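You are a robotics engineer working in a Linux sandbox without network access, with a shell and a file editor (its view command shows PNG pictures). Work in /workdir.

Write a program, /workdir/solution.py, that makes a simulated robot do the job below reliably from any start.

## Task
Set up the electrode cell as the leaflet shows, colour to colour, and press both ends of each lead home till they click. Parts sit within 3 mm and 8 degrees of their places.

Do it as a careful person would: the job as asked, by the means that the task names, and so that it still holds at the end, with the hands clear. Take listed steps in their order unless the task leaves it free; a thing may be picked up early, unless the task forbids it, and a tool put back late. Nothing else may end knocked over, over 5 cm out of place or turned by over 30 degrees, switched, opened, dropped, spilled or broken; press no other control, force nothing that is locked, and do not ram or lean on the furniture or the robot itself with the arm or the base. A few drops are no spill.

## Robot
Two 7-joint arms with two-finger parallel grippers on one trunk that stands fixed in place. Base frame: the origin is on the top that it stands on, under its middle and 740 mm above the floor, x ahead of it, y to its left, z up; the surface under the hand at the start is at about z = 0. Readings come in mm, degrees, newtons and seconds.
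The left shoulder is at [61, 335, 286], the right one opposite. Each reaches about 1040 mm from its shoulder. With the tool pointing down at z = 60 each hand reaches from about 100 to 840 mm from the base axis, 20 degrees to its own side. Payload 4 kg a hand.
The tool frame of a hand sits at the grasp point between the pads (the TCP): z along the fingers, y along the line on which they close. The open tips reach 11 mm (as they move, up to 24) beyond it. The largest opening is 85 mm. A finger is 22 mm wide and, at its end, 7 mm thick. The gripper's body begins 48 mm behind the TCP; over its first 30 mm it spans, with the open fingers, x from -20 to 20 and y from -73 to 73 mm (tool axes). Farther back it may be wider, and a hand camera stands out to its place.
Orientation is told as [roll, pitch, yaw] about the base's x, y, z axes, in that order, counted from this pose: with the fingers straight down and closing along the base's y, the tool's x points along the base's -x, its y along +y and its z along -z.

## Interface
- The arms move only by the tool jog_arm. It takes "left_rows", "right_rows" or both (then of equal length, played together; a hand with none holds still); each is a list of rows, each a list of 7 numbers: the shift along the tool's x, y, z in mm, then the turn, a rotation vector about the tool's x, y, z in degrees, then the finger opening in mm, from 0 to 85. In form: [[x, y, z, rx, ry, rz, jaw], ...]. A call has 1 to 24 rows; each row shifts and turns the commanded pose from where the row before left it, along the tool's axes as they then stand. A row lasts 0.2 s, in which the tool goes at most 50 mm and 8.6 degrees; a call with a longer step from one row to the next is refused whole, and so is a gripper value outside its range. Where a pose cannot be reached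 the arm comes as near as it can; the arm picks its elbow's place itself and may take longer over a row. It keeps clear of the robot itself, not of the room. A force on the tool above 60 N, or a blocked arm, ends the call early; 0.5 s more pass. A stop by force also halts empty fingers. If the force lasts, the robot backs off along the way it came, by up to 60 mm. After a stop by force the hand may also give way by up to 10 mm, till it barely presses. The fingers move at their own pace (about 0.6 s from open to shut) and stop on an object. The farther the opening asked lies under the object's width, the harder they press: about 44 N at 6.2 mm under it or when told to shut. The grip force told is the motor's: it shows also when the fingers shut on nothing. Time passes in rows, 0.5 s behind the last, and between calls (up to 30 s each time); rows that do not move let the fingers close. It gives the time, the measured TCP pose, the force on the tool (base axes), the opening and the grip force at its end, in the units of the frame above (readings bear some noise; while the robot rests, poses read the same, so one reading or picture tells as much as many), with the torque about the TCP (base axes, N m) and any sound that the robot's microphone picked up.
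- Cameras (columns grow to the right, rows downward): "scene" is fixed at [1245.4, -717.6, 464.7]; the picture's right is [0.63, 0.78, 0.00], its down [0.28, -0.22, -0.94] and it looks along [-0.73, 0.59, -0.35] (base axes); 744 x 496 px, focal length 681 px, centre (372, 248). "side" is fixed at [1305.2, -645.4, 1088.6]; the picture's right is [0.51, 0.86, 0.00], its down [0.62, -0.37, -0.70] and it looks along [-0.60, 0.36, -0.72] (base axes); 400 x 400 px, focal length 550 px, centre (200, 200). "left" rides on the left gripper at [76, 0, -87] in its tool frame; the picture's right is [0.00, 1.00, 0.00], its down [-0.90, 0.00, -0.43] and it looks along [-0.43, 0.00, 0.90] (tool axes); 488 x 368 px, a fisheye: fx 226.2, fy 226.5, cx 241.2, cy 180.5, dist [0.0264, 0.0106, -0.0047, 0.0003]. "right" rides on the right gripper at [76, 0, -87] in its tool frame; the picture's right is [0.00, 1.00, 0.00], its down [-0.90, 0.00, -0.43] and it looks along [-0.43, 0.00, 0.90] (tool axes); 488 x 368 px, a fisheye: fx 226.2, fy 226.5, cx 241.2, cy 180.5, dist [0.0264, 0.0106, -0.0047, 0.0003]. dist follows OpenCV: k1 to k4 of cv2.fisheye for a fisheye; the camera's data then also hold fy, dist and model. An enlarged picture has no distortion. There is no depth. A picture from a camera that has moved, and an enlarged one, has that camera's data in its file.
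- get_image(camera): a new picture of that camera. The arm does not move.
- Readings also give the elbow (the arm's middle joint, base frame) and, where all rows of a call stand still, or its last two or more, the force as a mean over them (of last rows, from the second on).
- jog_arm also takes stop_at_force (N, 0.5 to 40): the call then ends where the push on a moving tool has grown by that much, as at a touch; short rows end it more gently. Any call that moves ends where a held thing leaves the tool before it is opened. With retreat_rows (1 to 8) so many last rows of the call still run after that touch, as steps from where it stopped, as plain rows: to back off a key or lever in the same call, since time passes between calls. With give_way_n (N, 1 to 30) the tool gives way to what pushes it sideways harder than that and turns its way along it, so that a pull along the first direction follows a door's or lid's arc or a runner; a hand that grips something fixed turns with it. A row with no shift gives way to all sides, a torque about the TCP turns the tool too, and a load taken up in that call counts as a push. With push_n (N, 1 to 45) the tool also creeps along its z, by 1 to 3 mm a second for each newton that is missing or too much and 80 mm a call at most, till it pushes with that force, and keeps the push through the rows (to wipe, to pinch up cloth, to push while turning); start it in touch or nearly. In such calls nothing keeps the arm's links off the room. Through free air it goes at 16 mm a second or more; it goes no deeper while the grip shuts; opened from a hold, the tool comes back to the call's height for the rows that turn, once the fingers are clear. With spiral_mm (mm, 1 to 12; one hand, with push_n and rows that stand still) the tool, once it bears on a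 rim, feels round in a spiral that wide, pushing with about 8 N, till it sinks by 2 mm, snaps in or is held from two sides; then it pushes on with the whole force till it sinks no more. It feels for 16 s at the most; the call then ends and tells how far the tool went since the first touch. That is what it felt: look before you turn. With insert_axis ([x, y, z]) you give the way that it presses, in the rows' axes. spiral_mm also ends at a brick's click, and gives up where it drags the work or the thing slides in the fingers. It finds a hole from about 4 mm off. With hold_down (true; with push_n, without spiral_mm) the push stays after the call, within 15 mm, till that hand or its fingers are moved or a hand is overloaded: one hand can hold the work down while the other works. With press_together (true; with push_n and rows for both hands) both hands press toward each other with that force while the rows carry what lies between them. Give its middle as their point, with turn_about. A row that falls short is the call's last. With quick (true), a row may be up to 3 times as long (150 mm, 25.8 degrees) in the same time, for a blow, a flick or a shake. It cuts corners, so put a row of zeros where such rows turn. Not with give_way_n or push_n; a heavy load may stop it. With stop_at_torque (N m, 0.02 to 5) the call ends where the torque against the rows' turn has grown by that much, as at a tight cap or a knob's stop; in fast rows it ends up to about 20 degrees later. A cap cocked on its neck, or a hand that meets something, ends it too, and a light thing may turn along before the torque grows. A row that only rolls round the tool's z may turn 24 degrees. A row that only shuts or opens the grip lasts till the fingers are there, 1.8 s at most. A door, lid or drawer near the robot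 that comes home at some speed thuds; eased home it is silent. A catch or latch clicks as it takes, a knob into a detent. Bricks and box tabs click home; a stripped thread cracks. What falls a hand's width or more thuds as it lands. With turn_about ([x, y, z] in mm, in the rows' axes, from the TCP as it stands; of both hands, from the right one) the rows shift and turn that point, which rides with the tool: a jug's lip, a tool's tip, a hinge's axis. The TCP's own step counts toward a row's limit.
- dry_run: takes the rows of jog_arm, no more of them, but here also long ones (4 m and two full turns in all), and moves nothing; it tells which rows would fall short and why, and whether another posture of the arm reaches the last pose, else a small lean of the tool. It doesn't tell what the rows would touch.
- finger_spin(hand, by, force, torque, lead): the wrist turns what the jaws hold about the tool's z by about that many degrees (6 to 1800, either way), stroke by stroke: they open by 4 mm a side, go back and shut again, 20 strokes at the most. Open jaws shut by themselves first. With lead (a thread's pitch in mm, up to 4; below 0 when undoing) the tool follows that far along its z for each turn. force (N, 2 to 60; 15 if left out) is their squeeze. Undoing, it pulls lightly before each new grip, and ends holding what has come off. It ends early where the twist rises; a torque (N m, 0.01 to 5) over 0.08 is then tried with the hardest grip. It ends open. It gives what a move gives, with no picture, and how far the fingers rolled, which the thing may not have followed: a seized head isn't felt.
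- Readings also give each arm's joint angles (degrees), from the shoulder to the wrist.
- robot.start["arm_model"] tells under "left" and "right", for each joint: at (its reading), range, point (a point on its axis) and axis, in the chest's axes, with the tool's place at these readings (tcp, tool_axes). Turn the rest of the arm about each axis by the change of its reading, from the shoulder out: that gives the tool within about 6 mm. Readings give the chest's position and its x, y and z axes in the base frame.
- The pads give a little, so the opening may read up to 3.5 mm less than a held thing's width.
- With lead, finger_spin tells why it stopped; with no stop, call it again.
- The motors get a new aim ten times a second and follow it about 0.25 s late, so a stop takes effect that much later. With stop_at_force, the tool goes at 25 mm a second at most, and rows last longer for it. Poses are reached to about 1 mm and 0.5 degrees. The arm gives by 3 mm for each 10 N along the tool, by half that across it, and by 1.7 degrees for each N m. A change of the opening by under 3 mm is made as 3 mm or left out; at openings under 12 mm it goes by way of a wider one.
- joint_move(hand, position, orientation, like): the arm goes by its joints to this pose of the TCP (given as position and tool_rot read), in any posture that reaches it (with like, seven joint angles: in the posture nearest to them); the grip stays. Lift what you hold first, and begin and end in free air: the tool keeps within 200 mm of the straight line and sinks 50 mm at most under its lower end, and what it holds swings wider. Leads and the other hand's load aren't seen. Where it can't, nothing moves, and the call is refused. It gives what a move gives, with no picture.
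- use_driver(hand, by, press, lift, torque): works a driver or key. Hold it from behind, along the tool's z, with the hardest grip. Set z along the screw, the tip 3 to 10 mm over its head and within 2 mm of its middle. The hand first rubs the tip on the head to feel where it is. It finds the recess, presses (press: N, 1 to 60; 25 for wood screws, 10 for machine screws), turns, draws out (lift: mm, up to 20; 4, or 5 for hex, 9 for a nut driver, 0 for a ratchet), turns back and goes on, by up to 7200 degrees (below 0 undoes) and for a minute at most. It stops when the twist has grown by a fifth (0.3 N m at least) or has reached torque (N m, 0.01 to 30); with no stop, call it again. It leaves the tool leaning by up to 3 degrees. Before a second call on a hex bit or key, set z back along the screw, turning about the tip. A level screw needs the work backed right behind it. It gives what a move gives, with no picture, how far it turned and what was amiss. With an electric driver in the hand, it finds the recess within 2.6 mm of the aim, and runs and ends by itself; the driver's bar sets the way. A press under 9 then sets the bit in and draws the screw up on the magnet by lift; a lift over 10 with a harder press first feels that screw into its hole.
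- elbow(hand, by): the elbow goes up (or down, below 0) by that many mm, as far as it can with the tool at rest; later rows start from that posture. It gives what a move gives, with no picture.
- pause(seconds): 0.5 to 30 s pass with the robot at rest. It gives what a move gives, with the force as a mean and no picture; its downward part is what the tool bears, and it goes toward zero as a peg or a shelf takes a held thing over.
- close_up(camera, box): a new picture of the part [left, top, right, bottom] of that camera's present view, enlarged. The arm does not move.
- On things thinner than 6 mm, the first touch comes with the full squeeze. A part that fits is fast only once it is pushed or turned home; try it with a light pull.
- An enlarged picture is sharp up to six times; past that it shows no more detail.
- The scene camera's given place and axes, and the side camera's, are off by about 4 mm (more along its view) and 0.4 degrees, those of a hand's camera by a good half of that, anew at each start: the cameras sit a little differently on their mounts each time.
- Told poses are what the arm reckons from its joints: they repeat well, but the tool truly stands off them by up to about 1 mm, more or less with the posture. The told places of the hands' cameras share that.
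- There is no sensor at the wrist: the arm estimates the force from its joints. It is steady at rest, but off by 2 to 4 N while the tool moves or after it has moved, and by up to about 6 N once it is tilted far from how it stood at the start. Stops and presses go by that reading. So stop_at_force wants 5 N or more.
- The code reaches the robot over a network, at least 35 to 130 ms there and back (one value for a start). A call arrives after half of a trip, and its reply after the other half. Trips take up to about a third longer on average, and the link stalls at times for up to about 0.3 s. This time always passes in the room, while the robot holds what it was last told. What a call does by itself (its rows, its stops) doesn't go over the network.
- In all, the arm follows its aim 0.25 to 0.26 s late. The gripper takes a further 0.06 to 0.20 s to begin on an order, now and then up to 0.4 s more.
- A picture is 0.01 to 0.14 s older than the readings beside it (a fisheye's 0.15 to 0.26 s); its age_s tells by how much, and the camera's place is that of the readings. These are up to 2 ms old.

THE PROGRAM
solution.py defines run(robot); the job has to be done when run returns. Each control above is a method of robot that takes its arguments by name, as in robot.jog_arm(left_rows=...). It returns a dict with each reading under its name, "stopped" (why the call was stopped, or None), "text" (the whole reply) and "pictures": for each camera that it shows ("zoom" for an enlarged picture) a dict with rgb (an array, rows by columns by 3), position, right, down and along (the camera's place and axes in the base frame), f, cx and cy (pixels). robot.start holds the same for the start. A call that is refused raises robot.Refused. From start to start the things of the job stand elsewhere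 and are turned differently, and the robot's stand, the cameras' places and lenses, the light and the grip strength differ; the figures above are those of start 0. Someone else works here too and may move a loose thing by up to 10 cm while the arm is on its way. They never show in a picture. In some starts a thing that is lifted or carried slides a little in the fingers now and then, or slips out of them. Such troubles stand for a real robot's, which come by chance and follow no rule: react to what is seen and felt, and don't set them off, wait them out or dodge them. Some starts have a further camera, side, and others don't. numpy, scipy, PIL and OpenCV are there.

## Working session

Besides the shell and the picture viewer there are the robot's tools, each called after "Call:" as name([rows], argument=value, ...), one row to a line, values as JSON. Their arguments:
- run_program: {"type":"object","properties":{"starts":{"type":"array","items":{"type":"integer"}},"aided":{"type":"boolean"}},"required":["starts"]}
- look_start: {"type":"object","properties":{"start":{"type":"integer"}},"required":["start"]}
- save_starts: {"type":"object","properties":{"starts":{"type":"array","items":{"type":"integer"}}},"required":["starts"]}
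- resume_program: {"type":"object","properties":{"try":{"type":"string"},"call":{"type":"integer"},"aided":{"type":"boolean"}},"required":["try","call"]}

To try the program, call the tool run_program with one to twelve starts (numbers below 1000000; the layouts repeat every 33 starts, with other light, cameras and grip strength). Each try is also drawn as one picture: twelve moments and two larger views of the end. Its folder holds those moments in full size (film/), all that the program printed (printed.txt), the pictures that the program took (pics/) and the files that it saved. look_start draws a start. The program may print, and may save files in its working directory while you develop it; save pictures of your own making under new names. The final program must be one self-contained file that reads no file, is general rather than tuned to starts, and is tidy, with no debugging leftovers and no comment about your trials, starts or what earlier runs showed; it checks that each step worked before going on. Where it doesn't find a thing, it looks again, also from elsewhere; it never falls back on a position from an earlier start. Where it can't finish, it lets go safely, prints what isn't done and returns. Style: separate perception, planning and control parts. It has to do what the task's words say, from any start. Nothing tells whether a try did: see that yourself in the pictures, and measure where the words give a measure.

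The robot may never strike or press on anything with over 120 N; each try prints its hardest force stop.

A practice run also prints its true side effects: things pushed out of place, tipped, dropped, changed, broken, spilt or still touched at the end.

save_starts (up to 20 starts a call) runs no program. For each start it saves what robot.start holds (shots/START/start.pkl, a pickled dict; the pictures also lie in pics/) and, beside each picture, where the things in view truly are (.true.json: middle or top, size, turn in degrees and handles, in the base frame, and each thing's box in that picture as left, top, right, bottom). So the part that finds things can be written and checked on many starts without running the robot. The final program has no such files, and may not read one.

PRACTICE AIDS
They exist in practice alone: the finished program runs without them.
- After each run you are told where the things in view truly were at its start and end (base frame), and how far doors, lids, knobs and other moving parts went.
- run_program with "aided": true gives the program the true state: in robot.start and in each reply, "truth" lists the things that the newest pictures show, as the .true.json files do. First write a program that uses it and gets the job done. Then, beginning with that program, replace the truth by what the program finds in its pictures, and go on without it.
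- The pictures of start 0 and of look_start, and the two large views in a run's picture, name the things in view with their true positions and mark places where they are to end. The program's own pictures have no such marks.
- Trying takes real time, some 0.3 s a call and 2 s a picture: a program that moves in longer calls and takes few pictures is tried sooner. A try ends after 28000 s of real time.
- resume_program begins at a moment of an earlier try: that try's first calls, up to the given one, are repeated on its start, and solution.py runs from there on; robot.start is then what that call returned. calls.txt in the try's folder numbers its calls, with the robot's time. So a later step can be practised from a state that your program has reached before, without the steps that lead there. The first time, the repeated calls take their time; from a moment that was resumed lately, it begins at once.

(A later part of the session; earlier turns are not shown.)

Call:
run_program(starts=[0,2,3,5,8,10,12,13,14,16,19,33], aided=true)

```text
start 0: the program ran to its end; ended at 1262 s after 796 calls; force stops 0; side effects: none; picture: runs/032_start0/film.png
truly, at the start (base frame, mm): glass cell middle [675.0, -281.0, 30.0], turned 177.0 degrees; stirring magnet middle [312.0, -171.0, 6.0], turned -155.0 degrees; cell lid middle [380.0, -289.0, 11.0], turned 134.0 degrees; green electrode middle [270.0, -76.0, 51.0], turned -32.0 degrees; red electrode middle [202.0, -34.0, 51.0], turned -32.0 degrees; blue electrode middle [304.0, -97.0, 51.0], turned -32.0 degrees; yellow gas tube middle [236.0, -55.0, 52.0], turned -32.0 degrees; green connector middle [736.0, -252.0, 9.0], turned 146.0 degrees; green plug middle [756.0, -300.0, 6.0], turned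 -123.0 degrees; red connector middle [509.0, -264.0, 8.0], turned 164.0 degrees; red plug middle [690.0, -210.0, 6.0], turned -94.0 degrees; blue connector middle [919.0, -57.0, 8.0], turned -164.0 degrees; blue plug middle [847.0, -91.0, 6.0], turned 88.0 degrees; leaflet middle [422.0, 162.0, 133.0], turned 5.0 degrees; potentiostat middle [530.0, -118.0, 56.0], turned 0.0 degrees; electrode holder middle [253.0, -65.0, 27.0], turned -32.0 degrees
truly, at the end (base frame, mm): glass cell middle [456.0, -118.0, 65.0], turned -135.0 degrees; stirring magnet middle [457.0, -117.0, 45.0], turned -148.0 degrees; cell lid middle [456.0, -105.0, 98.0], turned 2.0 degrees; green electrode middle [444.0, -132.0, 106.0], turned -33.0 degrees; red electrode middle [470.0, -130.0, 106.0], turned -32.0 degrees; blue electrode middle [469.0, -103.0, 106.0], turned -16.0 degrees; yellow gas tube middle [442.0, -105.0, 107.0], turned -28.0 degrees; green connector middle [447.0, -132.0, 148.0], turned -16.0 degrees; green plug middle [558.0, -189.0, 48.0], turned 180.0 degrees; red connector middle [466.0, -127.0, 148.0], turned 162.0 degrees; red plug middle [600.0, -190.0, 48.0], turned -179.0 degrees; blue connector middle [472.0, -101.0, 148.0], turned 50.0 degrees; blue plug middle [642.0, -189.0, 48.0], turned 180.0 degrees; red lead middle [504.0, -183.0, 71.0]; electrode holder middle [253.0, -65.0, 27.0], turned -32.0 degrees; green lead middle [517.0, -203.0, 57.0]

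start 2: the program ran to its end; ended at 1244 s after 856 calls; force stops 0; side effects: potentiostat is still touched; blue plug is still touched; picture: runs/032_start2/film.png
truly, at the start (base frame, mm): glass cell middle [458.0, -265.0, 30.0], turned 97.0 degrees; stirring magnet middle [623.0, -218.0, 6.0], turned -69.0 degrees; cell lid middle [266.0, -25.0, 11.0], turned 100.0 degrees; green electrode middle [284.0, -233.0, 51.0], turned -20.0 degrees; red electrode middle [209.0, -206.0, 51.0], turned -20.0 degrees; blue electrode middle [322.0, -247.0, 51.0], turned -20.0 degrees; yellow gas tube middle [246.0, -219.0, 52.0], turned -20.0 degrees; green connector middle [575.0, -254.0, 6.0], turned -157.0 degrees; green plug middle [852.0, -320.0, 6.0], turned -109.0 degrees; red connector middle [658.0, -22.0, 8.0], turned -128.0 degrees; red plug middle [898.0, -151.0, 6.0], turned 114.0 degrees; blue connector middle [863.0, -59.0, 8.0], turned -34.0 degrees; blue plug middle [829.0, -118.0, 6.0], turned 124.0 degrees; leaflet middle [491.0, 190.0, 133.0], turned -16.0 degrees; potentiostat middle [580.0, -118.0, 56.0], turned 0.0 degrees; electrode holder middle [265.0, -226.0, 27.0], turned -20.0 degrees
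truly, at the end (base frame, mm): glass cell middle [505.0, -118.0, 65.0], turned 147.0 degrees; stirring magnet middle [503.0, -118.0, 45.0], turned -72.0 degrees; cell lid middle [505.0, -107.0, 98.0], turned -1.0 degrees; green electrode middle [492.0, -132.0, 106.0], turned -75.0 degrees; red electrode middle [519.0, -132.0, 106.0], turned -120.0 degrees; blue electrode middle [519.0, -106.0, 106.0], turned -88.0 degrees; yellow gas tube middle [492.0, -105.0, 107.0], turned 30.0 degrees; green connector middle [489.0, -131.0, 148.0], turned 154.0 degrees; green plug middle [608.0, -189.0, 48.0], turned 178.0 degrees; red connector middle [518.0, -133.0, 148.0], turned -126.0 degrees; red plug middle [650.0, -190.0, 48.0], turned 0.0 degrees; blue connector middle [522.0, -107.0, 148.0], turned -32.0 degrees; blue plug middle [693.0, -226.0, 47.0], turned 10.0 degrees; blue lead middle [587.0, -209.0, 55.0]; potentiostat middle [580.0, -118.0, 56.0], turned 0.0 degrees; red lead middle [562.0, -175.0, 79.0]
EXC RuntimeError('dev limit')

start 3: the program ran to its end; ended at 1474 s after 896 calls; force stops 0; side effects: potentiostat is still touched; red plug is still touched; picture: runs/032_start3/film.png
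truly, at the start (base frame, mm): glass cell middle [308.0, -344.0, 30.0], turned -109.0 degrees; stirring magnet middle [732.0, -294.0, 6.0], turned -149.0 degrees; cell lid middle [168.0, -269.0, 11.0], turned -167.0 degrees; green electrode middle [117.0, -126.0, 51.0], turned -9.0 degrees; red electrode middle [38.0, -114.0, 51.0], turned -9.0 degrees; blue electrode middle [156.0, -132.0, 51.0], turned -9.0 degrees; yellow gas tube middle [77.0, -120.0, 52.0], turned -9.0 degrees; green connector middle [817.0, -270.0, 8.0], turned -57.0 degrees; green plug middle [675.0, -358.0, 6.0], turned 68.0 degrees; red connector middle [705.0, 4.0, 8.0], turned 55.0 degrees; red plug middle [682.0, -163.0, 6.0], turned -129.0 degrees; blue connector middle [531.0, -5.0, 8.0], turned 122.0 degrees; blue plug middle [733.0, -77.0, 6.0], turned 83.0 degrees; leaflet middle [486.0, 182.0, 133.0], turned 12.0 degrees; potentiostat middle [430.0, -118.0, 56.0], turned 0.0 degrees; blue lead middle [656.0, -51.0, 2.0]
truly, at the end (base frame, mm): glass cell middle [355.0, -118.0, 65.0], turned -149.0 degrees; stirring magnet middle [355.0, -117.0, 45.0], turned -149.0 degrees; cell lid middle [356.0, -106.0, 98.0], turned 0.0 degrees; green electrode middle [343.0, -131.0, 106.0], turned 4.0 degrees; red electrode middle [370.0, -131.0, 106.0], turned -10.0 degrees; blue electrode middle [369.0, -104.0, 106.0], turned -28.0 degrees; yellow gas tube middle [342.0, -104.0, 107.0], turned -48.0 degrees; green connector middle [347.0, -134.0, 148.0], turned -35.0 degrees; green plug middle [458.0, -190.0, 48.0], turned 180.0 degrees; red connector middle [374.0, -132.0, 148.0], turned 16.0 degrees; red plug middle [500.0, -189.0, 48.0], turned 175.0 degrees; blue connector middle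 [373.0, -105.0, 148.0], turned -47.0 degrees; blue plug middle [297.0, -273.0, 6.0], turned -83.0 degrees; red lead middle [472.0, -186.0, 73.0]; green lead middle [440.0, -194.0, 56.0]; potentiostat middle [430.0, -118.0, 56.0], turned 0.0 degrees
EXC RuntimeError('dev limit')

start 5: the program ran to its end; ended at 1101 s after 766 calls; force stops 0; side effects: green clip on the floor; green plug on the floor; picture: runs/032_start5/film.png
truly, at the start (base frame, mm): glass cell middle [289.0, -285.0, 30.0], turned 67.0 degrees; stirring magnet middle [608.0, -212.0, 6.0], turned -109.0 degrees; cell lid middle [421.0, -255.0, 11.0], turned -99.0 degrees; green electrode middle [268.0, -156.0, 51.0], turned -19.0 degrees; red electrode middle [192.0, -130.0, 51.0], turned -19.0 degrees; blue electrode middle [306.0, -168.0, 51.0], turned -19.0 degrees; yellow gas tube middle [230.0, -143.0, 52.0], turned -19.0 degrees; green connector middle [734.0, -246.0, 7.0], turned 167.0 degrees; green plug middle [843.0, -203.0, 6.0], turned -91.0 degrees; red connector middle [655.0, -10.0, 8.0], turned -27.0 degrees; red plug middle [859.0, -147.0, 6.0], turned 96.0 degrees; blue connector middle [518.0, 28.0, 8.0], turned 86.0 degrees; blue plug middle [801.0, -18.0, 6.0], turned 96.0 degrees; leaflet middle [594.0, 219.0, 133.0], turned -1.0 degrees; potentiostat middle [530.0, -118.0, 56.0], turned 0.0 degrees; blue lead middle [682.0, -11.0, 4.0]
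truly, at the end (base frame, mm): glass cell middle [455.0, -117.0, 65.0], turned 135.0 degrees; stirring magnet middle [455.0, -116.0, 45.0], turned -108.0 degrees; cell lid middle [455.0, -105.0, 98.0], turned 1.0 degrees; green electrode middle [442.0, -131.0, 106.0], turned -51.0 degrees; red electrode middle [469.0, -130.0, 106.0], turned -108.0 degrees; blue electrode middle [468.0, -104.0, 106.0], turned -47.0 degrees; yellow gas tube middle [442.0, -103.0, 107.0], turned -78.0 degrees; green connector middle [762.0, -203.0, -734.0], turned -171.0 degrees; green plug middle [861.0, -523.0, -734.0], turned 61.0 degrees; red connector middle [466.0, -132.0, 148.0], turned -144.0 degrees; red plug middle [499.0, -265.0, 6.0], turned -32.0 degrees; blue connector middle [465.0, -105.0, 148.0], turned -159.0 degrees; blue plug middle [424.0, -299.0, 6.0], turned 61.0 degrees; electrode holder middle [249.0, -149.0, 27.0], turned -19.0 degrees; red lead middle [410.0, -210.0, 43.0]; blue lead middle [490.0, -197.0, 57.0]
Given up, as the green connector isn't found. Not done: green connector, blue plug, green plug, red plug

start 8: the program ran to its end; ended at 1346 s after 903 calls; force stops 0; side effects: blue plug is still touched; picture: runs/032_start8/film.png
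truly, at the start (base frame, mm): glass cell middle [864.0, 135.0, 30.0], turned 52.0 degrees; stirring magnet middle [332.0, 349.0, 6.0], turned -173.0 degrees; cell lid middle [448.0, 279.0, 11.0], turned -178.0 degrees; green electrode middle [716.0, 38.0, 51.0], turned -178.0 degrees; red electrode middle [796.0, 41.0, 51.0], turned -178.0 degrees; blue electrode middle [676.0, 36.0, 51.0], turned -178.0 degrees; yellow gas tube middle [756.0, 39.0, 52.0], turned -178.0 degrees; green connector middle [273.0, 114.0, 8.0], turned -150.0 degrees; green plug middle [276.0, 250.0, 6.0], turned 96.0 degrees; red connector middle [212.0, 363.0, 8.0], turned 0.0 degrees; red plug middle [274.0, 164.0, 6.0], turned 89.0 degrees; blue connector middle [379.0, 329.0, 7.0], turned -119.0 degrees; blue plug middle [252.0, 67.0, 6.0], turned -69.0 degrees; leaflet middle [392.0, -95.0, 133.0], turned 170.0 degrees; potentiostat middle [470.0, 118.0, 56.0], turned 180.0 degrees; blue lead middle [258.0, 186.0, 4.0]
truly, at the end (base frame, mm): glass cell middle [545.0, 118.0, 65.0], turned -8.0 degrees; stirring magnet middle [545.0, 118.0, 45.0], turned 133.0 degrees; cell lid middle [546.0, 106.0, 98.0], turned 180.0 degrees; green electrode middle [559.0, 131.0, 106.0], turned 179.0 degrees; red electrode middle [532.0, 132.0, 106.0], turned -157.0 degrees; blue electrode middle [532.0, 104.0, 106.0], turned -151.0 degrees; yellow gas tube middle [559.0, 104.0, 107.0], turned -161.0 degrees; green connector middle [556.0, 133.0, 148.0], turned 137.0 degrees; green plug middle [442.0, 190.0, 48.0], turned 1.0 degrees; red connector middle [530.0, 134.0, 148.0], turned 127.0 degrees; red plug middle [400.0, 190.0, 48.0], turned 1.0 degrees; blue connector middle [530.0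, 107.0, 148.0], turned 128.0 degrees; blue plug middle [357.0, 218.0, 48.0], turned 7.0 degrees; red lead middle [434.0, 209.0, 60.0]; blue lead middle [430.0, 193.0, 74.0]; green lead middle [487.0, 212.0, 61.0]
EXC RuntimeError('dev limit')

start 10: the program ran to its end; ended at 1543 s after 959 calls; force stops 0; side effects: none; picture: runs/032_start10/film.png
truly, at the start (base frame, mm): glass cell middle [726.0, -291.0, 30.0], turned 32.0 degrees; stirring magnet middle [506.0, 52.0, 6.0], turned -16.0 degrees; cell lid middle [262.0, -329.0, 11.0], turned -12.0 degrees; green electrode middle [385.0, -198.0, 51.0], turned -25.0 degrees; red electrode middle [312.0, -164.0, 51.0], turned -25.0 degrees; blue electrode middle [421.0, -214.0, 51.0], turned -25.0 degrees; yellow gas tube middle [348.0, -181.0, 52.0], turned -25.0 degrees; green connector middle [877.0, -317.0, 8.0], turned 167.0 degrees; green plug middle [1005.0, -247.0, 6.0], turned -108.0 degrees; red connector middle [489.0, 98.0, 7.0], turned -67.0 degrees; red plug middle [803.0, -22.0, 6.0], turned 110.0 degrees; blue connector middle [845.0, -43.0, 8.0], turned 78.0 degrees; blue plug middle [943.0, 3.0, 6.0], turned 80.0 degrees; electrode holder middle [367.0, -189.0, 27.0], turned -25.0 degrees; potentiostat middle [630.0, -118.0, 56.0], turned 0.0 degrees
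truly, at the end (base frame, mm): glass cell middle [556.0, -118.0, 65.0], turned 70.0 degrees; stirring magnet middle [556.0, -117.0, 45.0], turned -51.0 degrees; cell lid middle [556.0, -106.0, 98.0], turned 3.0 degrees; green electrode middle [544.0, -132.0, 106.0], turned -40.0 degrees; red electrode middle [571.0, -130.0, 106.0], turned -165.0 degrees; blue electrode middle [569.0, -104.0, 106.0], turned 21.0 degrees; yellow gas tube middle [543.0, -105.0, 107.0], turned 21.0 degrees; green connector middle [542.0, -130.0, 148.0], turned 138.0 degrees; green plug middle [424.0, -270.0, 6.0], turned -87.0 degrees; red connector middle [568.0, -129.0, 148.0], turned 159.0 degrees; red plug middle [502.0, -280.0, 6.0], turned 66.0 degrees; blue connector middle [602.0, -336.0, 9.0], turned 139.0 degrees; blue plug middle [793.0, -119.0, 6.0], turned 156.0 degrees; green lead middle [505.0, -162.0, 57.0]; red lead middle [524.0, -156.0, 57.0]; blue lead middle [682.0, -244.0, 6.0]
EXC RuntimeError('dev limit')

start 12: the program ran to its end; ended at 1271 s after 868 calls; force stops 0; side effects: blue plug is still touched; picture: runs/032_start12/film.png
truly, at the start (base frame, mm): glass cell middle [194.0, -335.0, 30.0], turned -162.0 degrees; stirring magnet middle [673.0, -262.0, 6.0], turned 145.0 degrees; cell lid middle [368.0, -252.0, 11.0], turned -138.0 degrees; green electrode middle [286.0, -105.0, 51.0], turned -20.0 degrees; red electrode middle [211.0, -78.0, 51.0], turned -20.0 degrees; blue electrode middle [324.0, -119.0, 51.0], turned -20.0 degrees; yellow gas tube middle [249.0, -91.0, 52.0], turned -20.0 degrees; green connector middle [598.0, -283.0, 8.0], turned 94.0 degrees; green plug middle [817.0, -333.0, 6.0], turned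 -95.0 degrees; red connector middle [517.0, -275.0, 7.0], turned 57.0 degrees; red plug middle [849.0, -195.0, 6.0], turned -160.0 degrees; blue connector middle [733.0, -298.0, 8.0], turned 34.0 degrees; blue plug middle [702.0, -14.0, 6.0], turned 111.0 degrees; leaflet middle [485.0, 191.0, 133.0], turned -6.0 degrees; potentiostat middle [530.0, -118.0, 56.0], turned 0.0 degrees; electrode holder middle [268.0, -98.0, 27.0], turned -20.0 degrees
truly, at the end (base frame, mm): glass cell middle [456.0, -117.0, 65.0], turned 151.0 degrees; stirring magnet middle [457.0, -119.0, 45.0], turned -178.0 degrees; cell lid middle [456.0, -105.0, 98.0], turned 2.0 degrees; green electrode middle [443.0, -131.0, 106.0], turned -53.0 degrees; red electrode middle [470.0, -130.0, 106.0], turned -149.0 degrees; blue electrode middle [469.0, -103.0, 106.0], turned -59.0 degrees; yellow gas tube middle [443.0, -104.0, 107.0], turned -72.0 degrees; green connector middle [443.0, -134.0, 148.0], turned -91.0 degrees; green plug middle [558.0, -190.0, 48.0], turned -1.0 degrees; red connector middle [467.0, -132.0, 148.0], turned -137.0 degrees; red plug middle [600.0, -190.0, 48.0], turned 3.0 degrees; blue connector middle [472.0, -104.0, 148.0], turned -9.0 degrees; blue plug middle [644.0, -220.0, 48.0], turned -148.0 degrees; blue lead middle [568.0, -192.0, 63.0]; red lead middle [541.0, -191.0, 66.0]; green lead middle [535.0, -194.0, 60.0]
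EXC RuntimeError('dev limit')

start 13: the program ran to its end; ended at 1469 s after 1004 calls; force stops 0; side effects: none; picture: runs/032_start13/film.png
truly, at the start (base frame, mm): glass cell middle [364.0, -40.0, 30.0], turned -148.0 degrees; stirring magnet middle [331.0, -258.0, 6.0], turned -48.0 degrees; cell lid middle [470.0, -264.0, 11.0], turned -59.0 degrees; green electrode middle [340.0, -158.0, 51.0], turned 4.0 degrees; red electrode middle [260.0, -163.0, 51.0], turned 4.0 degrees; blue electrode middle [380.0, -155.0, 51.0], turned 4.0 degrees; yellow gas tube middle [300.0, -160.0, 52.0], turned 4.0 degrees; green connector middle [605.0, -224.0, 8.0], turned 97.0 degrees; green plug middle [903.0, -251.0, 6.0], turned -93.0 degrees; red connector middle [688.0, -256.0, 7.0], turned -118.0 degrees; red plug middle [834.0, -172.0, 6.0], turned 84.0 degrees; blue connector middle [745.0, -350.0, 7.0], turned 168.0 degrees; blue plug middle [921.0, -91.0, 6.0], turned 90.0 degrees; electrode holder middle [320.0, -159.0, 27.0], turned 4.0 degrees; potentiostat middle [580.0, -118.0, 56.0], turned 0.0 degrees; leaflet middle [706.0, 113.0, 133.0], turned 14.0 degrees
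truly, at the end (base frame, mm): glass cell middle [506.0, -117.0, 65.0], turned 155.0 degrees; stirring magnet middle [505.0, -117.0, 45.0], turned -40.0 degrees; cell lid middle [506.0, -105.0, 98.0], turned 1.0 degrees; green electrode middle [493.0, -130.0, 106.0], turned 72.0 degrees; red electrode middle [520.0, -131.0, 106.0], turned 16.0 degrees; blue electrode middle [520.0, -104.0, 106.0], turned 37.0 degrees; yellow gas tube middle [492.0, -104.0, 107.0], turned -40.0 degrees; green connector middle [492.0, -133.0, 148.0], turned -108.0 degrees; green plug middle [608.0, -190.0, 48.0], turned -177.0 degrees; red connector middle [523.0, -132.0, 148.0], turned -24.0 degrees; red plug middle [650.0, -190.0, 48.0], turned -1.0 degrees; blue connector middle [524.0, -102.0, 148.0], turned 33.0 degrees; blue plug middle [692.0, -190.0, 48.0], turned -3.0 degrees; leaflet middle [706.0, 113.0, 133.0], turned 14.0 degrees; potentiostat middle [580.0, -118.0, 56.0], turned 0.0 degrees; blue lead middle [613.0, -169.0, 66.0]
EXC RuntimeError('dev limit')

start 14: the program ran to its end; ended at 1433 s after 931 calls; force stops 0; side effects: potentiostat is still touched; blue plug is still touched; picture: runs/032_start14/film.png
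truly, at the start (base frame, mm): glass cell middle [704.0, -337.0, 30.0], turned 33.0 degrees; stirring magnet middle [513.0, -227.0, 6.0], turned 172.0 degrees; cell lid middle [494.0, -336.0, 11.0], turned 175.0 degrees; green electrode middle [308.0, -240.0, 51.0], turned 6.0 degrees; red electrode middle [229.0, -248.0, 51.0], turned 6.0 degrees; blue electrode middle [348.0, -235.0, 51.0], turned 6.0 degrees; yellow gas tube middle [268.0, -244.0, 52.0], turned 6.0 degrees; green connector middle [594.0, -4.0, 8.0], turned 70.0 degrees; green plug middle [744.0, -241.0, 6.0], turned -89.0 degrees; red connector middle [830.0, -13.0, 7.0], turned 152.0 degrees; red plug middle [840.0, -179.0, 6.0], turned 103.0 degrees; blue connector middle [744.0, -38.0, 8.0], turned 108.0 degrees; blue plug middle [844.0, 6.0, 6.0], turned 126.0 degrees; leaflet middle [461.0, 164.0, 133.0], turned 4.0 degrees; potentiostat middle [530.0, -118.0, 56.0], turned 0.0 degrees; electrode holder middle [288.0, -242.0, 27.0], turned 6.0 degrees
truly, at the end (base frame, mm): glass cell middle [455.0, -118.0, 65.0], turned 24.0 degrees; stirring magnet middle [454.0, -120.0, 45.0], turned 173.0 degrees; cell lid middle [455.0, -106.0, 98.0], turned 0.0 degrees; green electrode middle [442.0, -131.0, 106.0], turned -43.0 degrees; red electrode middle [469.0, -131.0, 106.0], turned -90.0 degrees; blue electrode middle [469.0, -104.0, 106.0], turned -13.0 degrees; yellow gas tube middle [442.0, -104.0, 107.0], turned -51.0 degrees; green connector middle [439.0, -133.0, 148.0], turned -160.0 degrees; green plug middle [558.0, -189.0, 48.0], turned -39.0 degrees; red connector middle [466.0, -133.0, 148.0], turned -144.0 degrees; red plug middle [600.0, -189.0, 48.0], turned 0.0 degrees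; blue connector middle [468.0, -105.0, 148.0], turned -156.0 degrees; blue plug middle [642.0, -207.0, 53.0], turned -179.0 degrees; potentiostat middle [530.0, -118.0, 56.0], turned 0.0 degrees; red lead middle [539.0, -191.0, 77.0]; blue lead middle [532.0, -188.0, 90.0]
EXC RuntimeError('dev limit')

start 16: the program ran to its end; ended at 621 s after 473 calls; force stops 0; side effects: none; picture: runs/032_start16/film.png
truly, at the start (base frame, mm): glass cell middle [276.0, -17.0, 30.0], turned 99.0 degrees; stirring magnet middle [428.0, 7.0, 6.0], turned 158.0 degrees; cell lid middle [478.0, -283.0, 11.0], turned 48.0 degrees; green electrode middle [267.0, -226.0, 51.0], turned 9.0 degrees; red electrode middle [188.0, -239.0, 51.0], turned 9.0 degrees; blue electrode middle [306.0, -219.0, 51.0], turned 9.0 degrees; yellow gas tube middle [227.0, -232.0, 52.0], turned 9.0 degrees; green connector middle [622.0, -16.0, 8.0], turned 152.0 degrees; green plug middle [714.0, -290.0, 6.0], turned -109.0 degrees; red connector middle [587.0, -324.0, 7.0], turned -156.0 degrees; red plug middle [811.0, -239.0, 6.0], turned 118.0 degrees; blue connector middle [481.0, 6.0, 8.0], turned 51.0 degrees; blue plug middle [733.0, -84.0, 6.0], turned 82.0 degrees; potentiostat middle [530.0, -118.0, 56.0], turned 0.0 degrees; leaflet middle [480.0, 166.0, 133.0], turned -7.0 degrees; blue lead middle [648.0, -50.0, 5.0]
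truly, at the end (base frame, mm): glass cell middle [455.0, -117.0, 65.0], turned 105.0 degrees; stirring magnet middle [445.0, -107.0, 48.0], turned 174.0 degrees; cell lid middle [478.0, -283.0, 11.0], turned 48.0 degrees; green electrode middle [267.0, -226.0, 51.0], turned 9.0 degrees; red electrode middle [188.0, -239.0, 51.0], turned 9.0 degrees; blue electrode middle [306.0, -219.0, 51.0], turned 9.0 degrees; yellow gas tube middle [227.0, -232.0, 52.0], turned 9.0 degrees; green connector middle [622.0, -16.0, 8.0], turned 152.0 degrees; green plug middle [714.0, -290.0, 6.0], turned -109.0 degrees; red connector middle [587.0, -324.0, 7.0], turned -156.0 degrees; red plug middle [811.0, -239.0, 6.0], turned 118.0 degrees; blue connector middle [481.0, 6.0, 8.0], turned 51.0 degrees; blue plug middle [733.0, -84.0, 6.0], turned 82.0 degrees; electrode holder middle [247.0, -229.0, 27.0], turned 9.0 degrees
Given up, as the magnet isn't found. Not done: magnet, lid, yellow electrode, blue electrode, red electrode, green electrode, blue connector, green connector, red connector, blue plug, green plug, red plug

start 19: the program ran to its end; ended at 1168 s after 802 calls; force stops 0; side effects: none; picture: runs/032_start19/film.png
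truly, at the start (base frame, mm): glass cell middle [526.0, -254.0, 30.0], turned 47.0 degrees; stirring magnet middle [369.0, -207.0, 6.0], turned 158.0 degrees; cell lid middle [240.0, -207.0, 11.0], turned -80.0 degrees; green electrode middle [214.0, -57.0, 51.0], turned 37.0 degrees; red electrode middle [150.0, -106.0, 51.0], turned 37.0 degrees; blue electrode middle [245.0, -33.0, 51.0], turned 37.0 degrees; yellow gas tube middle [182.0, -82.0, 52.0], turned 37.0 degrees; green connector middle [670.0, -255.0, 7.0], turned -46.0 degrees; green plug middle [815.0, -330.0, 6.0], turned -18.0 degrees; red connector middle [725.0, -143.0, 7.0], turned -148.0 degrees; red plug middle [844.0, -100.0, 6.0], turned 89.0 degrees; blue connector middle [695.0, -348.0, 9.0], turned -161.0 degrees; blue plug middle [905.0, -87.0, 6.0], turned 74.0 degrees; potentiostat middle [530.0, -118.0, 56.0], turned 0.0 degrees; leaflet middle [613.0, 211.0, 133.0], turned -3.0 degrees; electrode holder middle [198.0, -69.0, 27.0], turned 37.0 degrees
truly, at the end (base frame, mm): glass cell middle [455.0, -119.0, 65.0], turned 47.0 degrees; stirring magnet middle [455.0, -119.0, 45.0], turned 162.0 degrees; cell lid middle [455.0, -107.0, 98.0], turned -1.0 degrees; green electrode middle [441.0, -132.0, 106.0], turned -26.0 degrees; red electrode middle [468.0, -132.0, 106.0], turned -76.0 degrees; blue electrode middle [469.0, -106.0, 106.0], turned 0.0 degrees; yellow gas tube middle [442.0, -105.0, 107.0], turned 48.0 degrees; green connector middle [437.0, -131.0, 148.0], turned 167.0 degrees; green plug middle [558.0, -189.0, 48.0], turned -179.0 degrees; red connector middle [465.0, -133.0, 148.0], turned -164.0 degrees; red plug middle [600.0, -189.0, 48.0], turned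 177.0 degrees; blue connector middle [467.0, -109.0, 148.0], turned -123.0 degrees; blue plug middle [642.0, -189.0, 48.0], turned 180.0 degrees; red lead middle [499.0, -200.0, 59.0]; green lead middle [510.0, -184.0, 56.0]; blue lead middle [541.0, -191.0, 55.0]

start 33: the program ran to its end; ended at 648 s after 424 calls; force stops 0; side effects: none; picture: runs/032_start33/film.png
truly, at the start (base frame, mm): glass cell middle [675.0, -281.0, 30.0], turned 177.0 degrees; stirring magnet middle [312.0, -171.0, 6.0], turned -155.0 degrees; cell lid middle [380.0, -289.0, 11.0], turned 134.0 degrees; green electrode middle [270.0, -76.0, 51.0], turned -32.0 degrees; red electrode middle [202.0, -34.0, 51.0], turned -32.0 degrees; blue electrode middle [304.0, -97.0, 51.0], turned -32.0 degrees; yellow gas tube middle [236.0, -55.0, 52.0], turned -32.0 degrees; green connector middle [736.0, -252.0, 9.0], turned 146.0 degrees; green plug middle [756.0, -300.0, 6.0], turned -123.0 degrees; red connector middle [509.0, -264.0, 8.0], turned 164.0 degrees; red plug middle [690.0, -210.0, 6.0], turned -94.0 degrees; blue connector middle [919.0, -57.0, 8.0], turned -164.0 degrees; blue plug middle [847.0, -91.0, 6.0], turned 88.0 degrees; leaflet middle [422.0, 162.0, 133.0], turned 5.0 degrees; green lead middle [751.0, -338.0, 7.0]; red lead middle [636.0, -234.0, 2.0]
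truly, at the end (base frame, mm): glass cell middle [455.0, -118.0, 65.0], turned -141.0 degrees; stirring magnet middle [455.0, -119.0, 45.0], turned -163.0 degrees; cell lid middle [456.0, -106.0, 98.0], turned 1.0 degrees; green electrode middle [442.0, -132.0, 106.0], turned -32.0 degrees; red electrode middle [470.0, -132.0, 106.0], turned -44.0 degrees; blue electrode middle [469.0, -104.0, 106.0], turned -10.0 degrees; yellow gas tube middle [443.0, -105.0, 107.0], turned -29.0 degrees; green connector middle [440.0, -130.0, 148.0], turned 139.0 degrees; green plug middle [510.0, -281.0, 6.0], turned 108.0 degrees; red connector middle [471.0, -135.0, 148.0], turned -72.0 degrees; red plug middle [282.0, -139.0, 6.0], turned -5.0 degrees; blue connector middle [471.0, -102.0, 148.0], turned 55.0 degrees; blue plug middle [394.0, -318.0, 6.0], turned -31.0 degrees; blue lead middle [493.0, -170.0, 54.0]; potentiostat middle [530.0, -118.0, 56.0], turned 0.0 degrees; red lead middle [381.0, -188.0, 49.0]
Given up, as there is no place to look from. Not done: blue connector, blue plug, green plug, red plug
```

```bash
cd /workdir; python dev/sum.py 032 | cut -c1-420
```

```text
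0: gl ma lis ye be re ge rc.. gcF#368[something is in hand's way] gcB.. bcF#464[arm was stopped on its way] bcF.. gp.. rpF.. bp..  | ['795'] end cpu 65 clock 1262.3 
2: gl? ma li ye be re ge gc.. rcFF.. bcF.. gp.. rpF......#724[doesn't go in] rpB.. EXC RuntimeError('dev limit') ['insert:2092', '__exit__:162', 'holding:1921', 'go:1502', 'follow:1490', 'jog:1483', 'call:2328'] .. | ['828'] end cpu 57 clock 1244.3 EXC RuntimeError('dev limit')
3: gl ma liF ye be re ge bcFHH#376[something is under fingers] bcF.. rcFFF.. gcRRRRRRRRRRRRRRRRRRRRRRRRHH.. gpF.. EXC RuntimeError('dev limit') ['insert:2092', '__exit__:162', 'holding:1921', 'go:1502', 'follow:1490', 'jog:1483', 'call:2328'] F.. | ['880'] end cpu 92 clock 1474.1 EXC RuntimeError('dev limit')
5: gl ma li ye be re ge bcFH.. rcF.. gc?#475[isn't found] gc#508[isn't found] gc??#553[isn't found] gc??#598[isn't found] gc??#646[isn't found] gc#679[isn't found] gc#712[isn't found] gc??#764[isn't found]  | ['764'] end cpu 53 clock 1101.4 Given up, as the green connector isn't found. Not done: green connector, blue plug, green plug, red plug
8: gl ma li ye be re ge bcF.. gcF#368[something is under fingers] gcF.. rcF....#618[doesn't go in] rcBF.. gpF.. rp.. EXC RuntimeError('dev limit') ['insert:2092', '__enter__:141', 'holding:1921', 'go:1502', 'follow:1490', 'jog:1483', 'call:2328']  | ['902'] end cpu 69 clock 1346.0 EXC RuntimeError('dev limit')
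10: gl ma lis ye be re ge rc.. bcFHH#402[hand can't get at blue connector] bcHHH#518[hand can't get at blue connector] gcF......... bcHHH#795[hand can't get at blue connector] bcHHH#909[hand can't get at blue connector] EXC RuntimeError('dev limit') ['stand_over:1603', 'tv:2465', 'travel:1566', '<genexpr>:1566', 'follow:1490', 'jog:1483', 'call:2328'] H | ['959'] end cpu 107 clock 1542.9 EXC RuntimeError('dev limit')
12: gl ma li ye be re ge rcF.. gcF#433[something is in hand's way] gcB#506[something is in hand's way] bcBF.. gc.. gp.. rp....... EXC RuntimeError('dev limit') ['present:2075', 'si:2442', 'g:2389', 'sight:1848', 'picture:1584', 'rest:1544', 'call:2328']  | ['867'] end cpu 60 clock 1271.0 EXC RuntimeError('dev limit')
13: gl ma?????#156[has slipped out] ma li ye be re ge gcF.. rc.. bcFFF... gpF.. rp.. bp.......#888[has slipped out] bp#889[arm was stopped on its way] bp.P ye?#985[isn't found] EXC RuntimeError('dev limit') ['locate:1743', 'clues:1739', 'g:2389', 'survey:1619', 'picture:1584', 'rest:1544', 'call:2328']  | ['994'] end cpu 70 clock 1468.8 EXC RuntimeError('dev limit')
14: gl man li ye be re ge REFUSED joint_move was refused: it found no way there; nothing moved gcF.... bcF#378[has slipped out] rcF.. bcFFF#573[fingers don't hold blue connector] bcHF.. gpF.. rp.. EXC RuntimeError('dev limit') ['insert:2092', '__exit__:162', 'holding:1921', 'go:1502', 'follow:1490', 'jog:1483', 'call:2328'] ?.. | ['904'] end cpu 90 clock 1432.5 EXC RuntimeError('dev limit')
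16: gl ma#108[has slipped out] ma?????#172[isn't found] ma???#211[isn't found] ma????#262[isn't found] ma?????#316[isn't found] ma?????#370[isn't found] ma?????#424[isn't found] ma???#472[isn't found]  | ['472'] end cpu 27 clock 621.1 Given up, as the magnet isn't found. Not done: magnet, lid, yellow electrode, blue electrode, red electrode, green electrode, blue connector, green connector, red connector, blue plug, 
19: gl ma li ye be re ge gc.. rcF.. bcF..#451[has slipped out] bcRF#482[hand finds no way] REFUSED joint_move was refused: it found no way there; nothing moved REFUSED joint_move was refused: it found no way there; nothing moved REFUSED joint_move was refused: it found no way there; nothing moved REFUSED joint_move was refused: it found no way there; nothing moved REFUSED joint_move was refused: it found no way there
33: gls ma li ye be re ge rc.. gc.. bcF..RRRRRRRRRRRR#424[there is no place to look from] bcRRRRRRRRRRRR#424[there is no place to look from] bcRRRRRRRRRRRR#424[there is no place to look from] bcRRRRRRRRRRRR#424[there is no place to look from] bcRRRRRRRRRRRR#424[there is no place to look from] bcRRRRRRRRRRRR#424[there is no place to look from] bcRRRRRRRRRRRR#424[there is no place to look from] bcRRRRRRRRRRRR#424[there
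```

```bash
cd /workdir; cat dev/dbg.py; cat dev/hi.sh dev/lo.sh
```

```text
# ---- dev harness ----
import pickle, builtins, time, os, functools, traceback
np.set_printoptions(precision=1,suppress=True,linewidth=200)
def log(*a):
    with open('log.txt','a') as f: builtins.print(*a,file=f)
T0=time.time(); LIMIT=[1150,42]
TAG=['']; COUNT=[0]; TRUTH={}; CLOCK=[0]
_call=Link.call
def call(self,control,**kw):
    if COUNT[0]>LIMIT[0] or time.time()-T0>LIMIT[1]*60: raise RuntimeError('dev limit')
    try: r=_call(self,control,**kw)
    except Trouble as e:
        log('> REFUSED',e)
        if control!='joint_move': raise RuntimeError(str(e))
        raise
    COUNT[0]+=1; CLOCK[0]=r.get('clock',CLOCK[0])
    for t in r.get('truth',[]) or []: TRUTH[t['name']]=dict(t,n=COUNT[0])
    extra=[x[:150] for x in r['text'].split('\n') if x and not x.startswith(('left_','right_','chest','clock','right joints','left joints'))] if control not in('get_image','close_up') else []
    h=kw.get('hand') or ('left' if 'left_rows' in kw else 'right')
    if control in('jog_arm','joint_move'):
        opts={k:(np.round(v,2).tolist() if k=='insert_axis' else v) for k,v in kw.items() if k not in('left_rows','right_rows','hand','position','orientation','like')}
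        log(f"  #{COUNT[0]} t{r['clock']} {control[:5]} {h[0]}{len(kw.get(h+'_rows',[]))}",r[h+'_position'],np.round(r[h+'_tool_rot']).astype(int).tolist(),'F',r[h+'_force'],'o',r[h+'_opening'],opts or '',extra or '')
    return r
Link.call=call
_view=Hand.view
def view(self,picture):
    v=_view(self,picture)
    n=f"v{COUNT[0]:04d}_{TAG[0].replace(' ','-')}"
    os.makedirs('v',exist_ok=True)
    pic={k:x for k,x in picture.items() if k!='rgb'}; pic['png']=cv2.imencode('.png',picture['rgb'][...,::-1],[cv2.IMWRITE_PNG_COMPRESSION,1])[1]
    pickle.dump(dict(pic=pic,hand=self.name,tool=self.pose,opening=self.opening,correction=self.correction,cast=self.cast,truth=dict(TRUTH),clock=CLOCK[0],
        far=WORKER[0].observer.scene_camera.correction if WORKER else None,poses=dict(SCENE[0].poses) if SCENE else {},seated=set(SCENE[0].seated) if SCENE else set(),held=getattr(WORKER[0],'held',None) if WORKER else None),open('v/'+n+'.pkl','wb'))
    return v
Hand.view=view
SCENE=[]; WORKER=[]
_ji=Job.__init__
def ji(self,robot):
    os.makedirs('v',exist_ok=True); s={k:robot.start[k] for k in('arm_model','chest position','chest axes')}
    s['pictures']={k:{**p,'rgb':p['rgb'].shape} for k,p in robot.start['pictures'].items()}; pickle.dump(s,open('v/start.pk','wb'))
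    _ji(self,robot); SCENE.append(self.scene); WORKER.append(self.worker)
    pickle.dump(s,open('v/start.pk','wb'))
    for t in robot.start.get('truth',[]): TRUTH[t['name']]=dict(t,n=0)
Job.__init__=ji
def scene_pic(link,target,radius,tag,cam='scene'):
    p=link.robot.start['pictures'][cam]; v=(target-p['position'])@frame(p['along'],p['right']); c=np.array([p['cx'],p['cy']])+p['f']*v[:2]/v[2]; h=p['f']*radius/v[2]
    r=link.call('close_up',camera=cam,box=[int(x) for x in (*np.maximum(c-h,0),*np.minimum(c+h,[744,496]))])['pictures']['zoom']
    pic={k:x for k,x in r.items() if k!='rgb'}; pic['png']=cv2.imencode('.png',r['rgb'][...,::-1])[1]; W=WORKER[0]
    pickle.dump(dict(pic=pic,hand=cam,tool=W.hand.pose,opening=W.hand.opening,correction=np.eye(4),cast=np.ones(3),truth=dict(TRUTH),clock=CLOCK[0],poses=dict(SCENE[0].poses),seated=set(SCENE[0].seated),held=W.held),open(f'v/v{COUNT[0]:04d}_{tag}.pkl','wb'))
TN={'holder':'electrode holder','glass':'glass cell','magnet':'stirring magnet','lid':'cell lid','yellow electrode':'yellow gas tube'}
def tr(name):
    t=TRUTH.get(TN.get(name,name))
    return f"true#{t['n']} {np.array(t['centre']).astype(int).tolist()} y{t['yaw']:.0f} t{t['tilt']}" if t else ''
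def fmt(x):
    if isinstance(x,np.ndarray) and x.shape!=(4,4): return str(x) if x.shape==(3,) else ''
    if isinstance(x,Cord): return 'z'+str(x.places[::4,2].round().astype(int).tolist())+' e'+str(np.minimum(x.errors[::4],9).round().astype(int).tolist())
    if isinstance(x,Hoist): return f'Hoist({x.cost:.1f}'+(')' if x.tool is None else f' at {origin(x.tool)} hang {x.hang:.0f} to {origin(x.touchdown)})')
    if isinstance(x,Plan): return f"Plan({x.cost:.1f})" if x.grasp is None else f"Plan({x.cost:.1f} tilt {np.degrees(np.arctan2(x.grasp[2,0],-x.grasp[2,2])):.0f} G{origin(x.grasp)} to {fmt(x.goal)})"
    if isinstance(x,np.ndarray) and x.shape==(4,4): return f"{origin(x)}z{np.round(axis(x,2),2).tolist()}y{np.degrees(np.arctan2(x[1,0],x[0,0])):.1f}"
    if isinstance(x,(float,np.floating)): return f"{x:.2f}"
    if isinstance(x,list): return f'[{len(x)}]'
    if isinstance(x,tuple): return ' '.join(map(fmt,x))
    return str(x)[:60]
DEPTH=[0]
def trace(owner,fn,tag=True,pose_=True,pre=False):
    f=getattr(owner,fn) if owner else globals()[fn]
    def g(*a,**k):
        name=next((x for x in a if isinstance(x,str)),''); old=TAG[0]; P=SCENE[0].poses if SCENE else {}; was=P.get(name)
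        if tag: TAG[0]=f"{fn}-{name}"
        if pre: log('>'+' '*DEPTH[0]+f"#{COUNT[0]} {fn} {name} ...")
        DEPTH[0]+=1; t=time.process_time()
        try: r=f(*a,**k)
        except Trouble as e:
            log('>'+' '*(DEPTH[0]-1)+f"#{COUNT[0]} {fn} {name} TROUBLE {e}",tr(name)); raise
        finally: DEPTH[0]-=1; TAG[0]=old
        now=P.get(name); t=time.process_time()-t
        log('>'+' '*DEPTH[0]+f"#{COUNT[0]} {fn} {name}",'' if r is None else '= '+fmt(r),*([fmt(now),f"d{origin(now)-origin(was)}" if was is not None and now is not was else '',tr(name)] if pose_ and now is not None else []),f'cpu{t:.0f}' if t>3 else '')
        return r
    setattr(owner,fn,g) if owner else globals().__setitem__(fn,g)
for fn in('inspect','inspect_end','inspect_cord','sight','align_scene_camera','refine','in_hand','survey','calibrate','check','find_sockets'):
    if hasattr(Observer,fn): trace(Observer,fn)
for fn in('take','insert','let_go','put_down','nudge_magnet','press_home','fetch','hoist','lay_out'):
    if hasattr(Worker,fn): trace(Worker,fn,pose_=fn=='let_go')
for fn in('attempt',):
    if hasattr(Job,fn): trace(Job,fn,pose_=False)
trace(Helper,'park',False,False); trace(Hand,'hold_down',False,False)
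for fn in('plan_install','plan_fetch','plan_hoist','plan_nudge','find_leaflet'):
    if fn in globals(): trace(None,fn,False,False)
_sk=Observer.sketch
def sk(self,names,*a,**k):
    _sk(self,names,*a,**k)
    for n in names: log('> sketch',n,fmt(self.scene.poses.get(n)),tr(n))
Observer.sketch=sk
_fit=fit
def fit(*a,**k):
    r=_fit(*a,**k)
    if traceback.extract_stack(limit=2)[0].name not in('best_fit','<genexpr>','<listcomp>','calibrate'): log(f'>      share {r[1]:.2f}')
    return r
_lu=Hand.line_up
def lu(self,goal,way,d):
    a=_lu(self,goal,way,d); e=origin(self.pose-goal); GOAL[0]=goal; return a
Hand.line_up=lu
GOAL=[None]; CURVE=[]
_pr=Hand.press
def pr(self,goal,way,idle,*a):
    g=self.go; cur=[]
    def note(): F=self.force-idle; cur.append(f"{origin(goal-self.pose)@way:.1f}:{-F@way:.0f}"+(f"/{norm(F-way*(F@way)):.0f}" if norm(F-way*(F@way))>4 else '')+('!' if 'heard' in self.link.reply['text'] else ''))
    def go(*a,**k): r=g(*a,**k); note(); return r
    note(); self.go=go; e=origin(self.pose-goal)
    try: r=_pr(self,goal,way,idle,*a)
    finally: del self.go
    log('>     press',e-way*(e@way),' '.join(cur[-9:])); return r
Hand.press=pr
_sp=SceneCamera.picture
def sp(self,target,radius):
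    c=self.link.close_up; got=[]; self.link.close_up=lambda *a:(got.append(c(*a)),got[0])[1]
    try: v=_sp(self,target,radius)
    finally: del self.link.close_up
    r=got[0]; pic={k:x for k,x in r.items() if k!='rgb'}; pic['png']=cv2.imencode('.png',r['rgb'][...,::-1],[cv2.IMWRITE_PNG_COMPRESSION,1])[1]; W=WORKER[0]; t=W.hand.pose
    pickle.dump(dict(pic=pic,hand='scene',tool=t,opening=W.hand.opening,correction=invert(t)@self.correction@t,cast=self.cast,truth=dict(TRUTH),clock=CLOCK[0],poses=dict(SCENE[0].poses),seated=set(SCENE[0].seated),held=W.held),open(f"v/v{COUNT[0]:04d}_far{TAG[0].replace(' ','-')}.pkl",'wb'))
    return v
SceneCamera.picture=sp
_si=Observer.sight
def si(self,name,held,helper):
    r=_si(self,name,held,helper); t=TRUTH.get(name); h=TRUTH.get(SEATS[name][0]); P=self.hand.pose@r
    s=f">   sight moved {origin(r-held)} {gap(r,held)[1]:.0f}deg"
    if t and h and name in CONNECTORS:
        e=origin(P-self.scene.seat(name))[:2]-(np.array(t['centre'])-3.5*heading(t['yaw'])-h['centre'])[:2]; s+=f" err {e} true tilt {t['tilt']} believed {angle(axis(P,2),Z):.0f}"
    log(s); return r
Observer.sight=si
_fe=Scene.find_ends
def fe(self,*a):
    r=_fe(self,*a); log('>      ends',r,self.doubtful or '',[len(x) for x in self.cables.values()]); return r
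Scene.find_ends=fe
_ph=plan_install
def plan_install(arm,scene,name,_f=_ph):
    if sort_of(name) in TAILS: pickle.dump(({k:v for k,v in scene.__dict__.items() if k!='kinds'},name),open(f'v/plan{COUNT[0]}.pk','wb'))
    return _f(arm,scene,name)
_sk2=Hand.seek
def sk2(self,way):
    a=self.pose; _sk2(self,way); log(f'>     seek from {origin(GOAL[0]-a)@way:.1f} to {origin(GOAL[0]-self.pose)@way:.1f}',origin(self.pose-a))
Hand.seek=sk2
_cal=calibrate
def calibrate(series,h):
    c=_cal(series,h); log('> calib',origin(c@CAMERA)-origin(CAMERA),np.round(rotvec(c[:3,:3]),2).tolist(),*[np.array([carry(t@c@invert(t),s) for t,s in S]).round(1).tolist() for S in series]); return c
_tv=Hand.travel
def tv(self,world,stations,posture,cruise=0.0):
    r=_tv(self,world,stations,posture,cruise)
    if not r:
        log('>     no route',self.name,origin(self.aim),origin(stations[0]))
        pickle.dump(dict(solids=world.solids,sp=self.spheres(),start=self.aim,q=self.joints,st=stations,po=posture,cruise=cruise,hand=self.name),open(f'v/route{COUNT[0]}.pk','wb'))
    return r
Hand.travel=tv
_run=run
def run(robot):
    try: _run(robot)
    except Exception as e: log('> EXC',repr(e),[f'{f.name}:{f.lineno}' for f in traceback.extract_tb(e.__traceback__)][-7:]); builtins.print('EXC',repr(e))
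    log('> end cpu',round(time.process_time()),'clock',CLOCK[0])
#!/bin/bash
# hi.sh run-number start [grep pattern]
r=$(ls -d /workdir/runs/*$1_start$2); grep '^>' $r/log.txt | grep -E "${3:-.}" | cut -c2-${W:-210}
#!/bin/bash
# lo.sh run start first last
r=$(ls -d /workdir/runs/*$1_start$2); awk -v a=$3 -v b=$4 '{if(match($0,/#[0-9]+/)){n=substr($0,RSTART+1,RLENGTH-1)+0} if(n>=a&&n<=b)print}' $r/log.txt | sed -e "s/'stop_at_force'/saf/; s/the force on the tool changed by as much as was asked; the.*backed//; s/jog_a //; s/stopped in row/STOP/" | cut -c1-${W:-230}
```

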